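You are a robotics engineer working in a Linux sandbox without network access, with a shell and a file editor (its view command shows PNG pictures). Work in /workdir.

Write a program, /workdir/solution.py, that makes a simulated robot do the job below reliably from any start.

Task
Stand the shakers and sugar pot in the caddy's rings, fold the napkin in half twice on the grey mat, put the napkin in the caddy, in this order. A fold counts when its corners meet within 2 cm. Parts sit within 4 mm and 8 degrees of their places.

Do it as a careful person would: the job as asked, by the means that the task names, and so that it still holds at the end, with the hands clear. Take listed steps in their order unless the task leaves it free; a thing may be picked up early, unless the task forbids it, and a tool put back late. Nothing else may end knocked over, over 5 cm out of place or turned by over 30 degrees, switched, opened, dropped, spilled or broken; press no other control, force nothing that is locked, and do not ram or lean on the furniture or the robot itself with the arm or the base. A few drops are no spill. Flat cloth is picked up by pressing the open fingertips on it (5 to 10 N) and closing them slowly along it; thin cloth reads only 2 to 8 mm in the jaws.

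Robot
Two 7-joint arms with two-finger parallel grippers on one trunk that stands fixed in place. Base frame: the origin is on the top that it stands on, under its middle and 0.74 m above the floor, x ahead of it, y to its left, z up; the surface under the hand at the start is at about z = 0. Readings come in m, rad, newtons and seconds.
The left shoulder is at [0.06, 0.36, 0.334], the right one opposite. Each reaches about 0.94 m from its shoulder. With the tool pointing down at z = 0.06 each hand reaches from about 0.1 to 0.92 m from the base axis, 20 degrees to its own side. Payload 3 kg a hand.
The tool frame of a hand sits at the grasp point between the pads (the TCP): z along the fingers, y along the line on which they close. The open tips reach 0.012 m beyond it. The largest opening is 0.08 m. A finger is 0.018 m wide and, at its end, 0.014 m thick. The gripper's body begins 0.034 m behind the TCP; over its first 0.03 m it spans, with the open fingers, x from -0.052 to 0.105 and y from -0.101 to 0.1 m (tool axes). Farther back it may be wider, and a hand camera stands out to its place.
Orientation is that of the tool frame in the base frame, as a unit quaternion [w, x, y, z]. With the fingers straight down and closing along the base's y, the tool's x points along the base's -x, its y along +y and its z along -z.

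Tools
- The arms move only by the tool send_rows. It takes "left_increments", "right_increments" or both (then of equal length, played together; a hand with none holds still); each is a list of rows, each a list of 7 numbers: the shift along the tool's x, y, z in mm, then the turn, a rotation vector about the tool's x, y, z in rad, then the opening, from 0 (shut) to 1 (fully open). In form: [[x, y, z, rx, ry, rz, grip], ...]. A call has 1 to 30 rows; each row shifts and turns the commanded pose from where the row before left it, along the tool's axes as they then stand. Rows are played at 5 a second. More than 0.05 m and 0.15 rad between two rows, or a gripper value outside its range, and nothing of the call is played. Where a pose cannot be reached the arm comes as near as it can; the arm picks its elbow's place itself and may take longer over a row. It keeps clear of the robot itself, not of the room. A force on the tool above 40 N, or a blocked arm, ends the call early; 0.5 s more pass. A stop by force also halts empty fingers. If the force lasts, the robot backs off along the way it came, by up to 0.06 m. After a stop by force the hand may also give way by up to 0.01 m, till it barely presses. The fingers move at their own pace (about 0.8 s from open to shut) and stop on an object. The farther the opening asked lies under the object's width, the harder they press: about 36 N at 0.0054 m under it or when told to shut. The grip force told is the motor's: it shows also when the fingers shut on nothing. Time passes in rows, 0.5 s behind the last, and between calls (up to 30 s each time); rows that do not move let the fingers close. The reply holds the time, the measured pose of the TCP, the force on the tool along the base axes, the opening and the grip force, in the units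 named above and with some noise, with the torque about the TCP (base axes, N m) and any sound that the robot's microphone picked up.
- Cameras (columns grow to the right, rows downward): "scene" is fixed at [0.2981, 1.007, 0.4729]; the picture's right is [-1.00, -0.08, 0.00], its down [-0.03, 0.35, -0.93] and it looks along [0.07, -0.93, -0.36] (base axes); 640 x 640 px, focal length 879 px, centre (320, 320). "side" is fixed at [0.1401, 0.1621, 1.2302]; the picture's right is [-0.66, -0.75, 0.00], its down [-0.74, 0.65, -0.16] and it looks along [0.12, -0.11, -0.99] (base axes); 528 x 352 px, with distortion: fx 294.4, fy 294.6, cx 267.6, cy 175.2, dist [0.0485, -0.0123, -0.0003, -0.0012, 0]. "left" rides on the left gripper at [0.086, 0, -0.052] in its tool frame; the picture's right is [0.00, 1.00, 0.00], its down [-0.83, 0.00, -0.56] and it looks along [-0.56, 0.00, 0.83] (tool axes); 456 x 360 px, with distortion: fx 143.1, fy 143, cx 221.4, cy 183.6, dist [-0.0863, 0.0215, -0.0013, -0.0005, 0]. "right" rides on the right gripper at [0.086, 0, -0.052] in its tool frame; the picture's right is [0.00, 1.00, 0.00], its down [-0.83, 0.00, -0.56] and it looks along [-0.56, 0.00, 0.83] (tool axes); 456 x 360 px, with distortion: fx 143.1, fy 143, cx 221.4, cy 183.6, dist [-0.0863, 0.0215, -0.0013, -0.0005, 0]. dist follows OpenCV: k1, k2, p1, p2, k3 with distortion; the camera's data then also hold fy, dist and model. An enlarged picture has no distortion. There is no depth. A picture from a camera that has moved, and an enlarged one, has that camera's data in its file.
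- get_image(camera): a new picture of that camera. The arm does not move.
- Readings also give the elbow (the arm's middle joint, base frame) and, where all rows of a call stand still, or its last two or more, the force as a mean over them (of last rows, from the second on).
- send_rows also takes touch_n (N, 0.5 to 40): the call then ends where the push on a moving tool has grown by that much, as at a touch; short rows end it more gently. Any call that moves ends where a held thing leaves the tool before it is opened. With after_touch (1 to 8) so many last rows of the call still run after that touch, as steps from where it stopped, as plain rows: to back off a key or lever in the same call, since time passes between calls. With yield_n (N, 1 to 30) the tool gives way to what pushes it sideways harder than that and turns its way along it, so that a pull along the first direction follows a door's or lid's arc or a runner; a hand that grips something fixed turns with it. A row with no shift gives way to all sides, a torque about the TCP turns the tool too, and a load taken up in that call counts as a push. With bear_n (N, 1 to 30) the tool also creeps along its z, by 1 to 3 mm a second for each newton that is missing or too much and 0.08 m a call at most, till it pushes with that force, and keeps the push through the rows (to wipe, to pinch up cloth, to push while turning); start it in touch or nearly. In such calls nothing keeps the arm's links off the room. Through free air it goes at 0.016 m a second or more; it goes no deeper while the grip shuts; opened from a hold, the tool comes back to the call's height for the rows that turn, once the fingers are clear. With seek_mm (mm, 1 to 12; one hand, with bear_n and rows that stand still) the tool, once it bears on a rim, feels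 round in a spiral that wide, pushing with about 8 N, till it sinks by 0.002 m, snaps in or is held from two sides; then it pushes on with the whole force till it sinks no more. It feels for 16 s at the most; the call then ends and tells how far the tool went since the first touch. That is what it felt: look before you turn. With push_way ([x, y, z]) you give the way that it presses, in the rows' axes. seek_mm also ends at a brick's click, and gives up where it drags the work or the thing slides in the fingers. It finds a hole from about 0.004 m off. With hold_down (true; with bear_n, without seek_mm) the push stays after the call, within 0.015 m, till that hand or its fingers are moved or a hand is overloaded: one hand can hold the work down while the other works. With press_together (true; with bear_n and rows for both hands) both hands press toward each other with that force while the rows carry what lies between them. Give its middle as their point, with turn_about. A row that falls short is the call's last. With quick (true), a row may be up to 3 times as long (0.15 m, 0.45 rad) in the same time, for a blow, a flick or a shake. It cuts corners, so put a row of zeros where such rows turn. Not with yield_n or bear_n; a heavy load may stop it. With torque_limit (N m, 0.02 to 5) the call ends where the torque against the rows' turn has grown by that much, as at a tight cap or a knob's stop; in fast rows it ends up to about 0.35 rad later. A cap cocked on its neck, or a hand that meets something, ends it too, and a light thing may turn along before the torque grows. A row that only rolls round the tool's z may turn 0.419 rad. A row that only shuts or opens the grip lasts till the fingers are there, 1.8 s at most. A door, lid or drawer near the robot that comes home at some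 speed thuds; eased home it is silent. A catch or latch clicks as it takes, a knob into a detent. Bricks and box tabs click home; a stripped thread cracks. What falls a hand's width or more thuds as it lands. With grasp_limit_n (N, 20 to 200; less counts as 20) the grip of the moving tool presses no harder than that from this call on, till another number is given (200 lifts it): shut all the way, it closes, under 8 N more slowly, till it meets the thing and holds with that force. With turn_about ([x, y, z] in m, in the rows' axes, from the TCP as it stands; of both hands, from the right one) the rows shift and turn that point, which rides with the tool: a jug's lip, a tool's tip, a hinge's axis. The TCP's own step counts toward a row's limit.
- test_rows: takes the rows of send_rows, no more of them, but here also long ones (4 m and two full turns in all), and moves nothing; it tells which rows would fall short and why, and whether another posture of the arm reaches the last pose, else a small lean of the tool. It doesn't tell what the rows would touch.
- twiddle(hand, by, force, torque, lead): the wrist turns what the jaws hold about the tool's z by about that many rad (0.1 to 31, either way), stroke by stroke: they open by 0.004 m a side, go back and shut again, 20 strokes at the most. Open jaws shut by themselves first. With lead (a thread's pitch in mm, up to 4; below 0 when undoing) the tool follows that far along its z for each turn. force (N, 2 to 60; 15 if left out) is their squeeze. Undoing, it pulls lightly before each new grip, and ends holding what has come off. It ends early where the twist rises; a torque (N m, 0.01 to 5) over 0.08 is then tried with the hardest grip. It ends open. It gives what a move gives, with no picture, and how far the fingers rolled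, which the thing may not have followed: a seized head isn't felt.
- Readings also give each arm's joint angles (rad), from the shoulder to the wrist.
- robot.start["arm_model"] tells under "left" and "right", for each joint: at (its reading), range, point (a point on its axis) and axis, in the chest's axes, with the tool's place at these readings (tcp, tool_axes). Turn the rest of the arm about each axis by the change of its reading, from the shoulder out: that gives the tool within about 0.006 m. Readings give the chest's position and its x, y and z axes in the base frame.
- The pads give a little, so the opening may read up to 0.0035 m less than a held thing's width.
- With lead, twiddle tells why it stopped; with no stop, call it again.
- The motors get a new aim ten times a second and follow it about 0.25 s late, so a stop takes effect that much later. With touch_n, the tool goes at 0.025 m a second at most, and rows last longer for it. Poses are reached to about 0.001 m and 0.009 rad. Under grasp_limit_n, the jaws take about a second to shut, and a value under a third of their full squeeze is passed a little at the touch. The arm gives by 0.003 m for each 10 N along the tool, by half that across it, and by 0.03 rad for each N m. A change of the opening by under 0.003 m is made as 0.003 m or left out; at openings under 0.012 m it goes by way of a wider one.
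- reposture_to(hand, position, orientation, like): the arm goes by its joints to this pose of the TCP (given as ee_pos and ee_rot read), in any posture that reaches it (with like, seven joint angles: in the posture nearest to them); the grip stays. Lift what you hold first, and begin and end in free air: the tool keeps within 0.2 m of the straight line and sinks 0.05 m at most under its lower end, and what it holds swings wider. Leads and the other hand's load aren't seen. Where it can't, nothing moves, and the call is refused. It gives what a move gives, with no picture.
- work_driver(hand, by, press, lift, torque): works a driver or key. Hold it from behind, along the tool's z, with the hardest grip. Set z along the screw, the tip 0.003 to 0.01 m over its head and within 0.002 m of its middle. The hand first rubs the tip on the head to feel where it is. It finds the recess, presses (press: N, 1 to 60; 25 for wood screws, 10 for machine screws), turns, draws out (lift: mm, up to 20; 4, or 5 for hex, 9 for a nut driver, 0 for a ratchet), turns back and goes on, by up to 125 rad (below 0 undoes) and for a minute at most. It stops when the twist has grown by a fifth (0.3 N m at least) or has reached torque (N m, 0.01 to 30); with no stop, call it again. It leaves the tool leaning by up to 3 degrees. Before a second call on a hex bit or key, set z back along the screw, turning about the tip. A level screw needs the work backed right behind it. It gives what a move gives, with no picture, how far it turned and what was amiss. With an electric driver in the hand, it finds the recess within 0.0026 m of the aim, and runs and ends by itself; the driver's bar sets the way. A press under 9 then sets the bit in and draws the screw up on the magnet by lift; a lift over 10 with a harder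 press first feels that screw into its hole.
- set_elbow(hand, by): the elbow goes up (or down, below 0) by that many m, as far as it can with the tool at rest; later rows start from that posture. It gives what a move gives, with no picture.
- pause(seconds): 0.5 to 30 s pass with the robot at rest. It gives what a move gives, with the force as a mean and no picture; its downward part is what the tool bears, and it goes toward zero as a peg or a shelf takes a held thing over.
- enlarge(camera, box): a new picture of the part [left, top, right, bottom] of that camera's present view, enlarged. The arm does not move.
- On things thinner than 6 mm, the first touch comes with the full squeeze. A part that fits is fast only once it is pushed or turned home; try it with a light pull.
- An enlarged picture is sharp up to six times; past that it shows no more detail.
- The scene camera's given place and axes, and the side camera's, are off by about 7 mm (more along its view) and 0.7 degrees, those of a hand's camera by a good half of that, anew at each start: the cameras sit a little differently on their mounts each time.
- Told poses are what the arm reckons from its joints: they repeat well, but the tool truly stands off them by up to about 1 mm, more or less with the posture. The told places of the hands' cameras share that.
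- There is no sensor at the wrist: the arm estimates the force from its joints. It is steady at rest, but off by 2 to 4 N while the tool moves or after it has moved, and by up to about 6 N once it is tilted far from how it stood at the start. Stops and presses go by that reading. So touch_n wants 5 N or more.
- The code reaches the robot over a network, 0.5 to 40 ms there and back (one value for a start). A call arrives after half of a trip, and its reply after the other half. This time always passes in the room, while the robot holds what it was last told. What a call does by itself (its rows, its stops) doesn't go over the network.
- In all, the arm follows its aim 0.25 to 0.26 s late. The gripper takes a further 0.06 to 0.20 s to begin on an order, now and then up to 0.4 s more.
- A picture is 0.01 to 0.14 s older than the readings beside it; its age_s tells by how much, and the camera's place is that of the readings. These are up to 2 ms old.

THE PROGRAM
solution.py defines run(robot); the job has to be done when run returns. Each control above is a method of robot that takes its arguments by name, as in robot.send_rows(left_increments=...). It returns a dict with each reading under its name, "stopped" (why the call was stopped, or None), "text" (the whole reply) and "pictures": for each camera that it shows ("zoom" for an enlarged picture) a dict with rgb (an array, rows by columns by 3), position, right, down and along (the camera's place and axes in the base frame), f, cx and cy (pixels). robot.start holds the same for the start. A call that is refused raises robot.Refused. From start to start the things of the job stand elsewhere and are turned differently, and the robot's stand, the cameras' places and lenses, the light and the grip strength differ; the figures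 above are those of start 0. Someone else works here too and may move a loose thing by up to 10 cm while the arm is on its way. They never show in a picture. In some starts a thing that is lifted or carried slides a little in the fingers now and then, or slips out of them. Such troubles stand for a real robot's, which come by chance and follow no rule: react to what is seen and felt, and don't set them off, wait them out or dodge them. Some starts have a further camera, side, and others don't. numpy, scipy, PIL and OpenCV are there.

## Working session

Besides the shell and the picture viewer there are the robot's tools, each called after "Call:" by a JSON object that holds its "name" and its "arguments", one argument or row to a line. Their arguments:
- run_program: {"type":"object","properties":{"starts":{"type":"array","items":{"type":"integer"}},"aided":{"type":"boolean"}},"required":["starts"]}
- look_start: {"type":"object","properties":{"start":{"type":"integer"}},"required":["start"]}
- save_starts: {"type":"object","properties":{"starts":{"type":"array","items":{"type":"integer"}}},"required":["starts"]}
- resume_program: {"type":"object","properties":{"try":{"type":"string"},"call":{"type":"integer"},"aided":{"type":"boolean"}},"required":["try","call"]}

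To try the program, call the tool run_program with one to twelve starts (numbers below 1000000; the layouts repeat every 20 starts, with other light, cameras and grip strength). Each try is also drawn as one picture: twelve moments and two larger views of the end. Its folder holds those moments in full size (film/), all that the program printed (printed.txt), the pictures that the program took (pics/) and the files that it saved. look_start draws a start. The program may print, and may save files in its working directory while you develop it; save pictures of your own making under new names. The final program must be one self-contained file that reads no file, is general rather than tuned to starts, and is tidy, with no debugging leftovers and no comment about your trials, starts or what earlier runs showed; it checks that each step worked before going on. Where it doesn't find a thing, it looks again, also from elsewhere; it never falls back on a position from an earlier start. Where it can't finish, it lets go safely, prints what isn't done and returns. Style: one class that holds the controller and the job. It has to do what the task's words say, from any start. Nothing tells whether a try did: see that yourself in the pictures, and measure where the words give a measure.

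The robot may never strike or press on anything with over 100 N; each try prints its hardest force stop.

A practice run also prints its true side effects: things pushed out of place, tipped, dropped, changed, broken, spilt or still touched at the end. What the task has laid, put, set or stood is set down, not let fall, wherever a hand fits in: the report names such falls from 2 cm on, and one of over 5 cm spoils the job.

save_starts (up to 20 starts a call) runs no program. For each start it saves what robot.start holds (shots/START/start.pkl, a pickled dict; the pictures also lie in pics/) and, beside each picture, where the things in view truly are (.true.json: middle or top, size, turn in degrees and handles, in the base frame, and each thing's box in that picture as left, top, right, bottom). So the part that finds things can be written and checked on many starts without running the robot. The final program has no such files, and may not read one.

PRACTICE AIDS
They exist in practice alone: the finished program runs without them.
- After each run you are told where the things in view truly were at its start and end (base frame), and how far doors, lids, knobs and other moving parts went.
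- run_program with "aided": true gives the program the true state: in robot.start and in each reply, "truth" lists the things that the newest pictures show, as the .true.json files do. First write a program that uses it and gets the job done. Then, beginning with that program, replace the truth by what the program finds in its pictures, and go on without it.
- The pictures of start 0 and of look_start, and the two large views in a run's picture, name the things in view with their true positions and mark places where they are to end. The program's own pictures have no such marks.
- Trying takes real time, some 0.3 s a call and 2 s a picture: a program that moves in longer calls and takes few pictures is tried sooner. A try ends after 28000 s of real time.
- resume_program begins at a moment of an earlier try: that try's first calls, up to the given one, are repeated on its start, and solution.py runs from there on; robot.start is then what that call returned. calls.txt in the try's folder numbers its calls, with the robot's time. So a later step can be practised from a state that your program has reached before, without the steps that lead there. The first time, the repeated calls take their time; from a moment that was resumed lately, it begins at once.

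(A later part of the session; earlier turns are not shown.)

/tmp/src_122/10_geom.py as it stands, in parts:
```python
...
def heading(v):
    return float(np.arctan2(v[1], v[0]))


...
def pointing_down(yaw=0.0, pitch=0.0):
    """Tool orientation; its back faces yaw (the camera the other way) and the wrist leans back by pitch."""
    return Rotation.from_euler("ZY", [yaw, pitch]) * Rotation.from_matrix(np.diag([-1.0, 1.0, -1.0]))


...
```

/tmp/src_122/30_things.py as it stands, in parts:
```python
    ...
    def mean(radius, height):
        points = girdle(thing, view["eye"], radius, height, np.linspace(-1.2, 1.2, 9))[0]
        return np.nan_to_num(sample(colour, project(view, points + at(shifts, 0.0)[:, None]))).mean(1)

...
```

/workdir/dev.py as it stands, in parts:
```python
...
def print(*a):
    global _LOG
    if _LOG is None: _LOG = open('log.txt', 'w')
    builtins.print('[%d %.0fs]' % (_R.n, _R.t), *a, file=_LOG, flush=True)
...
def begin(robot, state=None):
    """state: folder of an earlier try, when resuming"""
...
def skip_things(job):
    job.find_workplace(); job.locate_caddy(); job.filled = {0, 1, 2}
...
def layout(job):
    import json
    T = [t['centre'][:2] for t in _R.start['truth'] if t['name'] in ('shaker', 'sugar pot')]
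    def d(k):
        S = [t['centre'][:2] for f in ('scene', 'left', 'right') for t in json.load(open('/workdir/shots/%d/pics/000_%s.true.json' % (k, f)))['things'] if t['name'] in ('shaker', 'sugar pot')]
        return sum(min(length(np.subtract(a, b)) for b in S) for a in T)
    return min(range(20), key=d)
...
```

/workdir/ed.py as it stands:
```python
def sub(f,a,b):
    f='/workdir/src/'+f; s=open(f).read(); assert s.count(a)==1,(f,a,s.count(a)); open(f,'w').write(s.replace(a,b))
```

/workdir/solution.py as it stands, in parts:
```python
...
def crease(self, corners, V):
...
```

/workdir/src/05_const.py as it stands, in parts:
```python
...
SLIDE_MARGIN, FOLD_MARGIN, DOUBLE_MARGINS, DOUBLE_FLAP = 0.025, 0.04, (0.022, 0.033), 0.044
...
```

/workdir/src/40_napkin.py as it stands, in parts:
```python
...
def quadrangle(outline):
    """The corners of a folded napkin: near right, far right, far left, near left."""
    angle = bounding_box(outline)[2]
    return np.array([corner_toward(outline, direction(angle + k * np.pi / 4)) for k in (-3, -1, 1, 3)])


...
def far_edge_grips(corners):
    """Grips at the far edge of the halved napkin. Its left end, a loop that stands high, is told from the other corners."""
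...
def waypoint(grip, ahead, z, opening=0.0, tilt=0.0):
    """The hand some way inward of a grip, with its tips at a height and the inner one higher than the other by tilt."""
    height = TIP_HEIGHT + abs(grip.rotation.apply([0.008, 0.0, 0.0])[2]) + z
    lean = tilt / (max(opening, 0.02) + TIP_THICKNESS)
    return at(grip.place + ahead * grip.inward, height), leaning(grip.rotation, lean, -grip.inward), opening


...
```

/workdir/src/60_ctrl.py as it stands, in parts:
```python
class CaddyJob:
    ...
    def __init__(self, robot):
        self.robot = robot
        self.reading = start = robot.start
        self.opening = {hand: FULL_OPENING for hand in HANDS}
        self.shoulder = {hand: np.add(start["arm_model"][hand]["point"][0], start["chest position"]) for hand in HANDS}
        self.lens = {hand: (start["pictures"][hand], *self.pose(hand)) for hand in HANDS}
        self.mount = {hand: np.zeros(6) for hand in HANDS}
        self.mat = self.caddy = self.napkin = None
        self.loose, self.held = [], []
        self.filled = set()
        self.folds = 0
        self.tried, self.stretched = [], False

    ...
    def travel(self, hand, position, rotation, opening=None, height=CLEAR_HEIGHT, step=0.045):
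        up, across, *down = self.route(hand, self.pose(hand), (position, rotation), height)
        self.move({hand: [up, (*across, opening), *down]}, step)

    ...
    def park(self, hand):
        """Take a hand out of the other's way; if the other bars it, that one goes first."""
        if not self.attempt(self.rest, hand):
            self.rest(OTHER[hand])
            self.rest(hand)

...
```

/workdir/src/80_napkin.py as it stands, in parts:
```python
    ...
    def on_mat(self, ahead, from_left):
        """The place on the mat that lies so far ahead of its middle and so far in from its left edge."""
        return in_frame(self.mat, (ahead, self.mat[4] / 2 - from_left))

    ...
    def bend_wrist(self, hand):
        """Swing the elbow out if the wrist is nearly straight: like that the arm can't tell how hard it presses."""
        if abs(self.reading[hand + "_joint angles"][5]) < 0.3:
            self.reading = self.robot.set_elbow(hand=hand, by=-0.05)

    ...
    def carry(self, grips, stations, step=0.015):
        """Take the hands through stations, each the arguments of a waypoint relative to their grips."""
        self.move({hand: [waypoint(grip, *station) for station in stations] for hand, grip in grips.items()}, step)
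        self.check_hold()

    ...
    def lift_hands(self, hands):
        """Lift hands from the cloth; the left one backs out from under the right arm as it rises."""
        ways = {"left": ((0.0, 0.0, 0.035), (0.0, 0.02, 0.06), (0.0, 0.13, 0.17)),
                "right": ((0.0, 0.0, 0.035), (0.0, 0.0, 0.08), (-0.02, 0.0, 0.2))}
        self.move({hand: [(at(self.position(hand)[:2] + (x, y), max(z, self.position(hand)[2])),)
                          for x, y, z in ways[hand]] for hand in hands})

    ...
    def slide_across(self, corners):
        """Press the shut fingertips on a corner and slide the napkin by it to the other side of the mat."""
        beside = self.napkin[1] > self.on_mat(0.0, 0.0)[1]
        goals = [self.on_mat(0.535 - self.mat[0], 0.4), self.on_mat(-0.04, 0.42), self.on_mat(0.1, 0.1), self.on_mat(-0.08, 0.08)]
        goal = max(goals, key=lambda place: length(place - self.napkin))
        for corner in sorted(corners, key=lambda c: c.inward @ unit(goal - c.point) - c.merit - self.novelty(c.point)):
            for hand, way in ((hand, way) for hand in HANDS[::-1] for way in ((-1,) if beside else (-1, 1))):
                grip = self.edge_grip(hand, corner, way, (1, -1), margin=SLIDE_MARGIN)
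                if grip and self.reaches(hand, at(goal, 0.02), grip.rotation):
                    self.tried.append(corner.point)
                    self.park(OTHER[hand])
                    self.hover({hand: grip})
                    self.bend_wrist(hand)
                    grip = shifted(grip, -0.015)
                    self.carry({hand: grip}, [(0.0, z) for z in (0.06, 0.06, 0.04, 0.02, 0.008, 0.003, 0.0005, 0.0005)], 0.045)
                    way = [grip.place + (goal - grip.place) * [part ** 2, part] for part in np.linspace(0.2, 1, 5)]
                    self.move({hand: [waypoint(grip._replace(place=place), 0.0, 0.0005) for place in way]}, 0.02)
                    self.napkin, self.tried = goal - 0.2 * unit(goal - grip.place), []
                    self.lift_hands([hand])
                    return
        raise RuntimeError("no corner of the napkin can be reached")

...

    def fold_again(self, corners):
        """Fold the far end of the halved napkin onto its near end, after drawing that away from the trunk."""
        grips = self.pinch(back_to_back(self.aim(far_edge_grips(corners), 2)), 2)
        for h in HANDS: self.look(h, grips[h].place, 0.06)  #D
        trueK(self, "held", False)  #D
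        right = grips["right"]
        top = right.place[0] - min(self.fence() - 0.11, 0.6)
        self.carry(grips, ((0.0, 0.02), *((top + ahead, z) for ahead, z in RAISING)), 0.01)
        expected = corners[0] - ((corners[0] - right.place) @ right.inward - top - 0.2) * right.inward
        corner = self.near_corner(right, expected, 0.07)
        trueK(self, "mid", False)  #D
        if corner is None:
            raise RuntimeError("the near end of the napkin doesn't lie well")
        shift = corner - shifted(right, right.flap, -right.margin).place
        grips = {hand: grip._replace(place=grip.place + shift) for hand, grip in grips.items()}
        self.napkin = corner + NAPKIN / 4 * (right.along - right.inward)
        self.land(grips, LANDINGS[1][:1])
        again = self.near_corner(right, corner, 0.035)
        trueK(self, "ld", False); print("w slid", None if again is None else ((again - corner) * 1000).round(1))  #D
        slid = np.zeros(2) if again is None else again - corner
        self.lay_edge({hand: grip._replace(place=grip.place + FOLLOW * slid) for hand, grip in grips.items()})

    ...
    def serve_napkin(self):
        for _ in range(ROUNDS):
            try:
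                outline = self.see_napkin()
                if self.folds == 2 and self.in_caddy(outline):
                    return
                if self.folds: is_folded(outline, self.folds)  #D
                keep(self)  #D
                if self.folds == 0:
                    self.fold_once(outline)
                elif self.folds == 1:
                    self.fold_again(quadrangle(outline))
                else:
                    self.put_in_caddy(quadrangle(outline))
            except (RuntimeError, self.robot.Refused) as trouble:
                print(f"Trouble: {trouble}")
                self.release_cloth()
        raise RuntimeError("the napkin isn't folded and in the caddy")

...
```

View /workdir/v/m1.png

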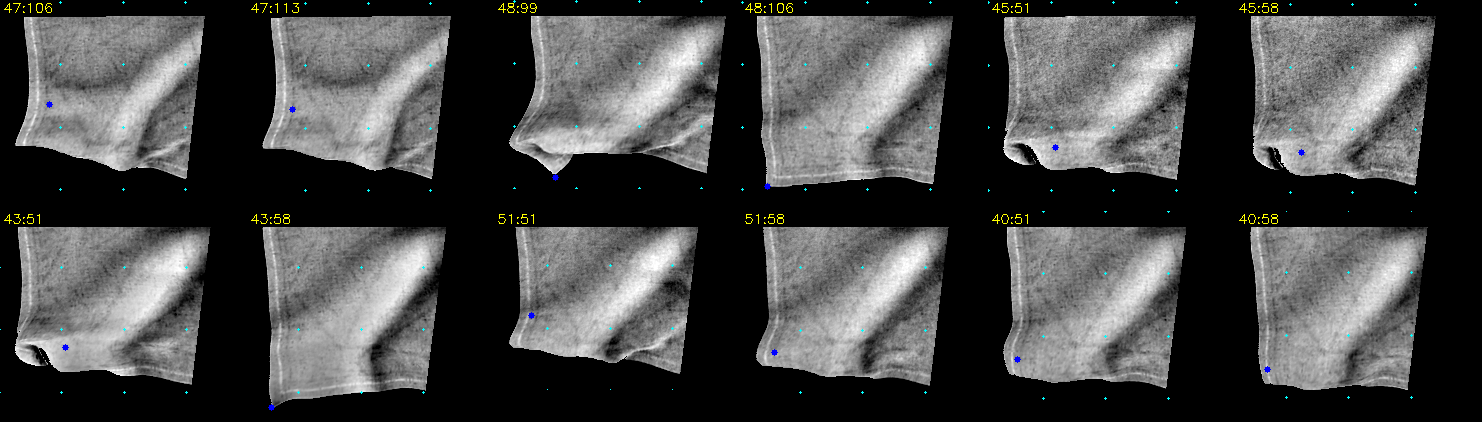

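View /workdir/v/m.png

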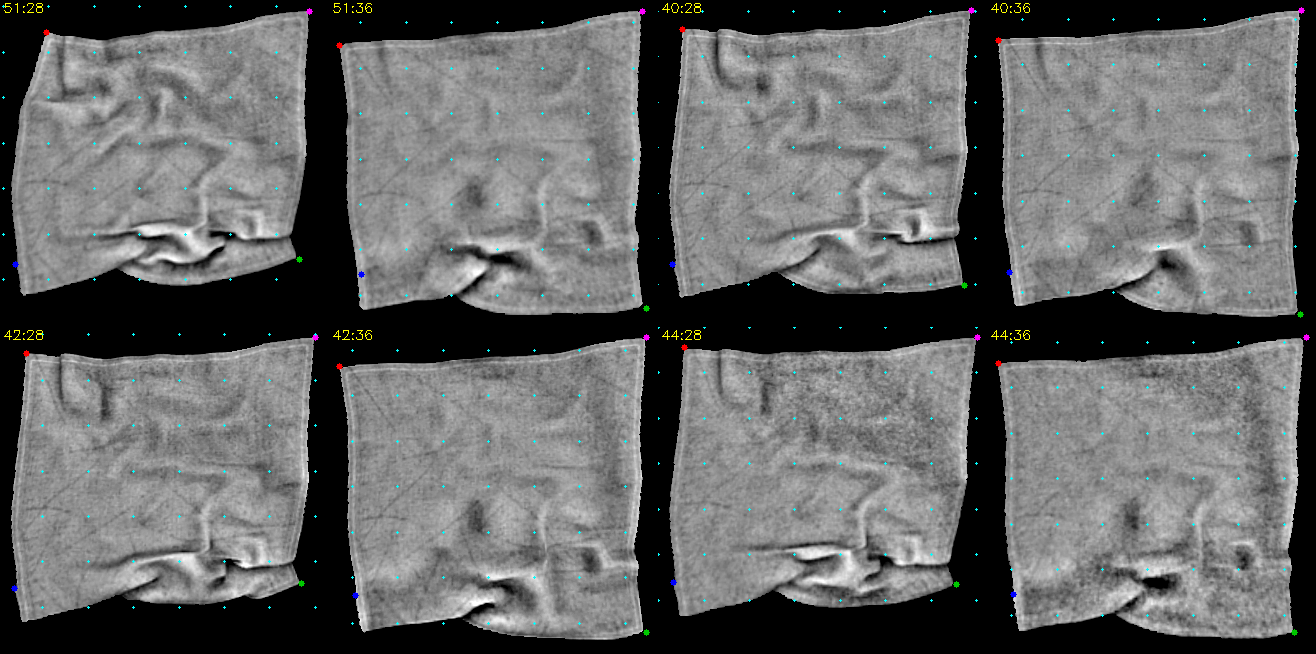

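```bash
cd /workdir && python3 - <<'E'
from ed import sub
sub('80_napkin.py','''    def fold_again(self, corners):
        """Fold the far end of the halved napkin onto its near end, after drawing that away from the trunk."""
''','''    def crease(self, corners):
        """Press the middle of the first fold flat, where the second will cross it."""
        grip = far_edge_grips(corners)["left"]
        middle = np.array([(corners[1, 0] - corners[0, 0]) / 2 + corners[3, 0], corners[2:, 1].mean()])
        grip = grip._replace(place=middle + 0.005 * grip.along, rotation=pointing_down(heading(grip.along), -0.1))
        self.park("right")
        self.travel("left", *waypoint(grip, 0.0, 0.06))
        self.bend_wrist("left")
        self.carry({"left": grip}, [(0.0, z) for z in (0.06, 0.04, 0.028, 0.02, 0.012, 0.006, 0.003, *[0.001] * 3)], 0.02)
        self.lift_hands(["left"])
        self.creased = True

    def fold_again(self, corners):
        """Fold the far end of the halved napkin onto its near end, after drawing that away from the trunk."""
''')
sub('80_napkin.py','''                elif self.folds == 1:
''','''                elif not self.creased:
                    self.crease(quadrangle(outline))
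                elif self.folds == 1:
''')
sub('60_ctrl.py','self.tried, self.stretched = [], False','self.tried, self.stretched, self.creased = [], False, False')
sub('80_napkin.py','self.on_mat(0.535 - self.mat[0], 0.4)','self.on_mat(0.56 - SLIDE_MARGIN - self.mat[0], 0.4)')
E
cat > e.py <<'E'
@guarded
def run(robot):
    global SLIDE_MARGIN
    job = begin(robot); V = layout(job) % 4; SLIDE_MARGIN = (0.042, 0.055, 0.07, 0.09)[V]; print('VAR', V)
    skip_things(job); job.serve_napkin()
E
sh mk.sh
```

```text
(no output)
```

Call:
{"name": "run_program", "arguments": {
  "starts": [40,41,42,43,44,45,46,47,48,49,50,51],
  "aided": true
}}

```text
start 40: the program ran to its end; ended at 248 s after 119 calls; force stops 0; side effects: none; picture: runs/139_start40/film.png
truly, at the start (base frame, m): shaker middle [0.137, 0.21, 0.037], turned 102.0 degrees; shaker middle [0.464, 0.287, 0.037], turned 108.0 degrees; sugar pot middle [0.249, 0.316, 0.037], turned 91.0 degrees; napkin middle [0.276, 0.108, 0.014], its own corners [[0.219, 0.187, 0.001], [0.19, 0.031, 0.001], [0.351, 0.022, 0.001], [0.353, 0.205, 0.001]], 30% lying open; grey mat top [0.4, -0.285, 0.0], turned 90.0 degrees; caddy top [0.575, 0.125, 0.005], turned 90.0 degrees; caddy middle [0.544, 0.125, 0.013], turned 90.0 degrees
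truly, at the end (base frame, m): shaker middle [0.137, 0.21, 0.037], turned 102.0 degrees; shaker middle [0.464, 0.287, 0.037], turned 108.0 degrees; sugar pot middle [0.249, 0.316, 0.037], turned 91.0 degrees; napkin middle [0.568, 0.127, 0.01], its own corners [[0.491, 0.047, 0.006], [0.507, 0.047, 0.006], [0.553, 0.061, 0.011], [0.488, 0.03, 0.006]], 26% lying open; grey mat top [0.4, -0.285, 0.0], turned 90.0 degrees; caddy top [0.575, 0.125, 0.005], turned 90.0 degrees; caddy middle [0.544, 0.125, 0.013], turned 90.0 degrees

start 41: the program ran to its end; ended at 245 s after 116 calls; force stops 0; side effects: none; picture: runs/139_start41/film.png
truly, at the start (base frame, m): shaker middle [0.232, 0.28, 0.037], turned 112.0 degrees; shaker middle [0.421, 0.312, 0.037], turned 122.0 degrees; sugar pot middle [0.34, 0.346, 0.037], turned 117.0 degrees; napkin middle [0.276, 0.108, 0.014], its own corners [[0.219, 0.187, 0.001], [0.19, 0.031, 0.001], [0.351, 0.022, 0.001], [0.353, 0.205, 0.001]], 30% lying open; grey mat top [0.4, -0.285, 0.0], turned 90.0 degrees; caddy top [0.575, 0.125, 0.005], turned 90.0 degrees; caddy middle [0.544, 0.125, 0.013], turned 90.0 degrees
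truly, at the end (base frame, m): shaker middle [0.232, 0.28, 0.037], turned 112.0 degrees; shaker middle [0.421, 0.312, 0.037], turned 122.0 degrees; sugar pot middle [0.34, 0.346, 0.037], turned 117.0 degrees; napkin middle [0.565, 0.122, 0.01], its own corners [[0.474, 0.051, 0.006], [0.487, 0.049, 0.006], [0.485, 0.043, 0.014], [0.476, 0.041, 0.011]], 25% lying open; grey mat top [0.4, -0.285, 0.0], turned 90.0 degrees; caddy top [0.575, 0.125, 0.005], turned 90.0 degrees; caddy middle [0.544, 0.125, 0.013], turned 90.0 degrees

start 42: the program ran to its end; ended at 358 s after 163 calls; force stops 0; side effects: none; picture: runs/139_start42/film.png
truly, at the start (base frame, m): shaker middle [0.093, 0.122, 0.037], turned 121.0 degrees; shaker middle [0.362, 0.236, 0.037], turned 91.0 degrees; sugar pot middle [0.284, 0.255, 0.037], turned 125.0 degrees; napkin middle [0.276, 0.108, 0.014], its own corners [[0.219, 0.187, 0.001], [0.19, 0.031, 0.001], [0.351, 0.022, 0.001], [0.353, 0.205, 0.001]], 30% lying open; grey mat top [0.4, -0.285, 0.0], turned 90.0 degrees; caddy top [0.575, 0.125, 0.005], turned 90.0 degrees; caddy middle [0.544, 0.125, 0.013], turned 90.0 degrees
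truly, at the end (base frame, m): shaker middle [0.093, 0.122, 0.037], turned 121.0 degrees; shaker middle [0.362, 0.236, 0.037], turned 91.0 degrees; sugar pot middle [0.284, 0.255, 0.037], turned 125.0 degrees; napkin middle [0.576, 0.12, 0.01], its own corners [[0.504, 0.023, 0.008], [0.527, 0.029, 0.021], [0.521, 0.022, 0.008], [0.492, 0.045, 0.011]], 25% lying open; grey mat top [0.4, -0.285, 0.0], turned 90.0 degrees; caddy top [0.575, 0.125, 0.005], turned 90.0 degrees; caddy middle [0.544, 0.125, 0.013], turned 90.0 degrees

start 43: the program ran to its end; ended at 654 s after 338 calls; force stops 0; side effects: none; picture: runs/139_start43/film.png
truly, at the start (base frame, m): shaker middle [0.132, 0.166, 0.037], turned 78.0 degrees; shaker middle [0.346, 0.255, 0.037], turned 122.0 degrees; sugar pot middle [0.369, 0.358, 0.037], turned 122.0 degrees; napkin middle [0.276, 0.108, 0.014], its own corners [[0.219, 0.187, 0.001], [0.19, 0.031, 0.001], [0.351, 0.022, 0.001], [0.353, 0.205, 0.001]], 30% lying open; grey mat top [0.4, -0.285, 0.0], turned 90.0 degrees; caddy top [0.575, 0.125, 0.005], turned 90.0 degrees; caddy middle [0.544, 0.125, 0.013], turned 90.0 degrees
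truly, at the end (base frame, m): shaker middle [0.132, 0.166, 0.037], turned 78.0 degrees; shaker middle [0.346, 0.255, 0.037], turned 122.0 degrees; sugar pot middle [0.369, 0.358, 0.037], turned 122.0 degrees; napkin middle [0.433, -0.209, 0.002], its own corners [[0.607, -0.04, 0.01], [0.588, -0.363, 0.001], [0.267, -0.372, 0.011], [0.29, -0.048, 0.022]], 96% lying open; grey mat top [0.4, -0.285, 0.0], turned 90.0 degrees; caddy top [0.575, 0.125, 0.005], turned 90.0 degrees; pink t-shirt middle [0.287, -0.716, 0.033], its own corners (two of the hem, then the upper outer ends) [[0.271, -0.763, 0.001], [0.274, -0.698, 0.001], [0.27, -0.63, 0.001], [0.326, -0.78, 0.001]], the middle of its top edge [0.284, -0.672, 0.04], 18% lying open; folded purple t-shirt middle [0.541, -0.694, 0.052], turned -90.0 degrees; folded purple t-shirt middle [0.547, -0.7, 0.031], turned -89.0 degrees; folded purple t-shirt middle [0.55, -0.695, 0.01], turned -91.0 degrees
EXC RuntimeError: the napkin isn't folded and in the caddy

start 44: the program ran to its end; ended at 254 s after 119 calls; force stops 0; side effects: none; picture: runs/139_start44/film.png
truly, at the start (base frame, m): shaker middle [0.144, 0.21, 0.037], turned 123.0 degrees; shaker middle [0.272, 0.238, 0.037], turned 83.0 degrees; sugar pot middle [0.324, 0.335, 0.037], turned 128.0 degrees; napkin middle [0.276, 0.108, 0.014], its own corners [[0.219, 0.187, 0.001], [0.19, 0.031, 0.001], [0.351, 0.022, 0.001], [0.353, 0.205, 0.001]], 30% lying open; grey mat top [0.4, -0.285, 0.0], turned 90.0 degrees; caddy top [0.575, 0.125, 0.005], turned 90.0 degrees; caddy middle [0.544, 0.125, 0.013], turned 90.0 degrees
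truly, at the end (base frame, m): shaker middle [0.144, 0.21, 0.037], turned 123.0 degrees; shaker middle [0.272, 0.238, 0.037], turned 83.0 degrees; sugar pot middle [0.324, 0.335, 0.037], turned 128.0 degrees; napkin middle [0.572, 0.127, 0.011], its own corners [[0.493, 0.044, 0.006], [0.506, 0.045, 0.006], [0.495, 0.044, 0.018], [0.49, 0.041, 0.006]], 25% lying open; grey mat top [0.4, -0.285, 0.0], turned 90.0 degrees; caddy top [0.575, 0.125, 0.005], turned 90.0 degrees; caddy middle [0.544, 0.125, 0.013], turned 90.0 degrees

start 45: the program ran to its end; ended at 259 s after 123 calls; force stops 0; side effects: none; picture: runs/139_start45/film.png
truly, at the start (base frame, m): shaker middle [0.239, 0.242, 0.037], turned 112.0 degrees; shaker middle [0.349, 0.246, 0.037], turned 105.0 degrees; sugar pot middle [0.331, 0.344, 0.037], turned 70.0 degrees; napkin middle [0.276, 0.108, 0.014], its own corners [[0.219, 0.187, 0.001], [0.19, 0.031, 0.001], [0.351, 0.022, 0.001], [0.353, 0.205, 0.001]], 30% lying open; grey mat top [0.4, -0.285, 0.0], turned 90.0 degrees; caddy top [0.575, 0.125, 0.005], turned 90.0 degrees; caddy middle [0.544, 0.125, 0.013], turned 90.0 degrees
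truly, at the end (base frame, m): shaker middle [0.239, 0.242, 0.037], turned 112.0 degrees; shaker middle [0.349, 0.246, 0.037], turned 105.0 degrees; sugar pot middle [0.331, 0.344, 0.037], turned 70.0 degrees; napkin middle [0.577, 0.129, 0.011], its own corners [[0.513, 0.035, 0.006], [0.525, 0.034, 0.006], [0.512, 0.039, 0.018], [0.51, 0.033, 0.006]], 24% lying open; grey mat top [0.4, -0.285, 0.0], turned 90.0 degrees; caddy top [0.575, 0.125, 0.005], turned 90.0 degrees; caddy middle [0.544, 0.125, 0.013], turned 90.0 degrees

start 46: the program ran to its end; ended at 232 s after 114 calls; force stops 0; side effects: none; picture: runs/139_start46/film.png
truly, at the start (base frame, m): shaker middle [0.125, 0.162, 0.037], turned 93.0 degrees; shaker middle [0.314, 0.233, 0.037], turned 103.0 degrees; sugar pot middle [0.402, 0.348, 0.037], turned 111.0 degrees; napkin middle [0.276, 0.108, 0.014], its own corners [[0.219, 0.187, 0.001], [0.19, 0.031, 0.001], [0.351, 0.022, 0.001], [0.353, 0.205, 0.001]], 30% lying open; grey mat top [0.4, -0.285, 0.0], turned 90.0 degrees; caddy top [0.575, 0.125, 0.005], turned 90.0 degrees; caddy middle [0.544, 0.125, 0.013], turned 90.0 degrees
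truly, at the end (base frame, m): shaker middle [0.125, 0.162, 0.037], turned 93.0 degrees; shaker middle [0.314, 0.233, 0.037], turned 103.0 degrees; sugar pot middle [0.402, 0.348, 0.037], turned 111.0 degrees; napkin middle [0.575, 0.126, 0.011], its own corners [[0.503, 0.035, 0.007], [0.513, 0.028, 0.006], [0.512, 0.031, 0.01], [0.498, 0.055, 0.007]], 26% lying open; grey mat top [0.4, -0.285, 0.0], turned 90.0 degrees; caddy top [0.575, 0.125, 0.005], turned 90.0 degrees; caddy middle [0.544, 0.125, 0.013], turned 90.0 degrees

start 47: the program ran to its end; ended at 571 s after 263 calls; force stops 1, the hardest at 40 N; side effects: none; picture: runs/139_start47/film.png
truly, at the start (base frame, m): shaker middle [0.125, 0.198, 0.037], turned 65.0 degrees; shaker middle [0.417, 0.291, 0.037], turned 123.0 degrees; sugar pot middle [0.284, 0.267, 0.037], turned 100.0 degrees; napkin middle [0.276, 0.108, 0.014], its own corners [[0.219, 0.187, 0.001], [0.19, 0.031, 0.001], [0.351, 0.022, 0.001], [0.353, 0.205, 0.001]], 30% lying open; grey mat top [0.4, -0.285, 0.0], turned 90.0 degrees; caddy top [0.575, 0.125, 0.005], turned 90.0 degrees; caddy middle [0.544, 0.125, 0.013], turned 90.0 degrees
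truly, at the end (base frame, m): shaker middle [0.125, 0.198, 0.037], turned 65.0 degrees; shaker middle [0.417, 0.291, 0.037], turned 123.0 degrees; sugar pot middle [0.284, 0.267, 0.037], turned 100.0 degrees; napkin middle [0.436, -0.225, 0.002], its own corners [[0.626, -0.073, 0.005], [0.575, -0.399, 0.003], [0.266, -0.375, 0.002], [0.3, -0.044, 0.003]], 95% lying open; grey mat top [0.4, -0.285, 0.0], turned 90.0 degrees; caddy top [0.575, 0.125, 0.005], turned 90.0 degrees; pink t-shirt middle [0.287, -0.716, 0.033], its own corners (two of the hem, then the upper outer ends) [[0.271, -0.763, 0.001], [0.274, -0.698, 0.001], [0.27, -0.63, 0.001], [0.326, -0.78, 0.001]], the middle of its top edge [0.284, -0.672, 0.04], 18% lying open; folded purple t-shirt middle [0.541, -0.694, 0.052], turned -90.0 degrees; folded purple t-shirt middle [0.547, -0.7, 0.031], turned -89.0 degrees; folded purple t-shirt middle [0.55, -0.695, 0.01], turned -91.0 degrees
EXC RuntimeError: the napkin isn't folded and in the caddy

start 48: the program ran to its end; ended at 246 s after 121 calls; force stops 0; side effects: none; picture: runs/139_start48/film.png
truly, at the start (base frame, m): shaker middle [0.129, 0.158, 0.037], turned 82.0 degrees; shaker middle [0.293, 0.255, 0.037], turned 126.0 degrees; sugar pot middle [0.411, 0.356, 0.037], turned 107.0 degrees; napkin middle [0.276, 0.108, 0.014], its own corners [[0.219, 0.187, 0.001], [0.19, 0.031, 0.001], [0.351, 0.022, 0.001], [0.353, 0.205, 0.001]], 30% lying open; grey mat top [0.4, -0.285, 0.0], turned 90.0 degrees; caddy top [0.575, 0.125, 0.005], turned 90.0 degrees; caddy middle [0.544, 0.125, 0.013], turned 90.0 degrees
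truly, at the end (base frame, m): shaker middle [0.129, 0.158, 0.037], turned 82.0 degrees; shaker middle [0.293, 0.255, 0.037], turned 126.0 degrees; sugar pot middle [0.411, 0.356, 0.037], turned 107.0 degrees; napkin middle [0.575, 0.114, 0.01], its own corners [[0.505, 0.022, 0.006], [0.519, 0.02, 0.006], [0.504, 0.027, 0.017], [0.502, 0.022, 0.006]], 26% lying open; grey mat top [0.4, -0.285, 0.0], turned 90.0 degrees; caddy top [0.575, 0.125, 0.005], turned 90.0 degrees; caddy middle [0.544, 0.125, 0.013], turned 90.0 degrees

start 49: the program ran to its end; ended at 342 s after 162 calls; force stops 0; side effects: none; picture: runs/139_start49/film.png
truly, at the start (base frame, m): shaker middle [0.17, 0.244, 0.037], turned 77.0 degrees; shaker middle [0.234, 0.257, 0.037], turned 87.0 degrees; sugar pot middle [0.266, 0.326, 0.037], turned 115.0 degrees; napkin middle [0.276, 0.108, 0.014], its own corners [[0.219, 0.187, 0.001], [0.19, 0.031, 0.001], [0.351, 0.022, 0.001], [0.353, 0.205, 0.001]], 30% lying open; grey mat top [0.4, -0.285, 0.0], turned 90.0 degrees; caddy top [0.575, 0.125, 0.005], turned 90.0 degrees; caddy middle [0.544, 0.125, 0.013], turned 90.0 degrees
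truly, at the end (base frame, m): shaker middle [0.17, 0.244, 0.037], turned 77.0 degrees; shaker middle [0.234, 0.257, 0.037], turned 87.0 degrees; sugar pot middle [0.266, 0.326, 0.037], turned 115.0 degrees; napkin middle [0.574, 0.127, 0.012], its own corners [[0.506, 0.043, 0.006], [0.501, 0.056, 0.006], [0.484, 0.034, 0.006], [0.502, 0.048, 0.019]], 26% lying open; grey mat top [0.4, -0.285, 0.0], turned 90.0 degrees; caddy top [0.575, 0.125, 0.005], turned 90.0 degrees; caddy middle [0.544, 0.125, 0.013], turned 90.0 degrees

start 50: the program ran to its end; ended at 407 s after 201 calls; force stops 1, the hardest at 40 N; side effects: none; picture: runs/139_start50/film.png
truly, at the start (base frame, m): shaker middle [0.123, 0.161, 0.037], turned 78.0 degrees; shaker middle [0.362, 0.247, 0.037], turned 99.0 degrees; sugar pot middle [0.377, 0.341, 0.037], turned 104.0 degrees; napkin middle [0.276, 0.108, 0.014], its own corners [[0.219, 0.187, 0.001], [0.19, 0.031, 0.001], [0.351, 0.022, 0.001], [0.353, 0.205, 0.001]], 30% lying open; grey mat top [0.4, -0.285, 0.0], turned 90.0 degrees; caddy top [0.575, 0.125, 0.005], turned 90.0 degrees; caddy middle [0.544, 0.125, 0.013], turned 90.0 degrees
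truly, at the end (base frame, m): shaker middle [0.123, 0.161, 0.037], turned 78.0 degrees; shaker middle [0.362, 0.247, 0.037], turned 99.0 degrees; sugar pot middle [0.377, 0.341, 0.037], turned 104.0 degrees; napkin middle [0.576, 0.134, 0.012], its own corners [[0.497, 0.056, 0.006], [0.499, 0.097, 0.006], [0.497, 0.044, 0.014], [0.481, 0.043, 0.006]], 25% lying open; grey mat top [0.4, -0.285, 0.0], turned 90.0 degrees; caddy top [0.575, 0.125, 0.005], turned 90.0 degrees; caddy middle [0.544, 0.125, 0.013], turned 90.0 degrees; pink t-shirt middle [0.287, -0.716, 0.033], its own corners (two of the hem, then the upper outer ends) [[0.271, -0.763, 0.001], [0.274, -0.698, 0.001], [0.27, -0.63, 0.001], [0.326, -0.78, 0.001]], the middle of its top edge [0.284, -0.672, 0.04], 18% lying open; folded purple t-shirt middle [0.541, -0.694, 0.052], turned -90.0 degrees; folded purple t-shirt middle [0.547, -0.7, 0.031], turned -89.0 degrees; folded purple t-shirt middle [0.55, -0.695, 0.01], turned -91.0 degrees
EXC RuntimeError: the napkin isn't folded and in the caddy

start 51: the program ran to its end; ended at 356 s after 168 calls; force stops 0; side effects: none; picture: runs/139_start51/film.png
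truly, at the start (base frame, m): shaker middle [0.244, 0.311, 0.037], turned 69.0 degrees; shaker middle [0.311, 0.247, 0.037], turned 105.0 degrees; sugar pot middle [0.321, 0.332, 0.037], turned 118.0 degrees; napkin middle [0.276, 0.108, 0.014], its own corners [[0.219, 0.187, 0.001], [0.19, 0.031, 0.001], [0.351, 0.022, 0.001], [0.353, 0.205, 0.001]], 30% lying open; grey mat top [0.4, -0.285, 0.0], turned 90.0 degrees; caddy top [0.575, 0.125, 0.005], turned 90.0 degrees; caddy middle [0.544, 0.125, 0.013], turned 90.0 degrees
truly, at the end (base frame, m): shaker middle [0.244, 0.311, 0.037], turned 69.0 degrees; shaker middle [0.311, 0.247, 0.037], turned 105.0 degrees; sugar pot middle [0.321, 0.332, 0.037], turned 118.0 degrees; napkin middle [0.571, 0.125, 0.011], its own corners [[0.487, 0.051, 0.006], [0.488, 0.049, 0.016], [0.489, 0.044, 0.016], [0.506, 0.043, 0.006]], 27% lying open; grey mat top [0.4, -0.285, 0.0], turned 90.0 degrees; caddy top [0.575, 0.125, 0.005], turned 90.0 degrees; caddy middle [0.544, 0.125, 0.013], turned 90.0 degrees
```

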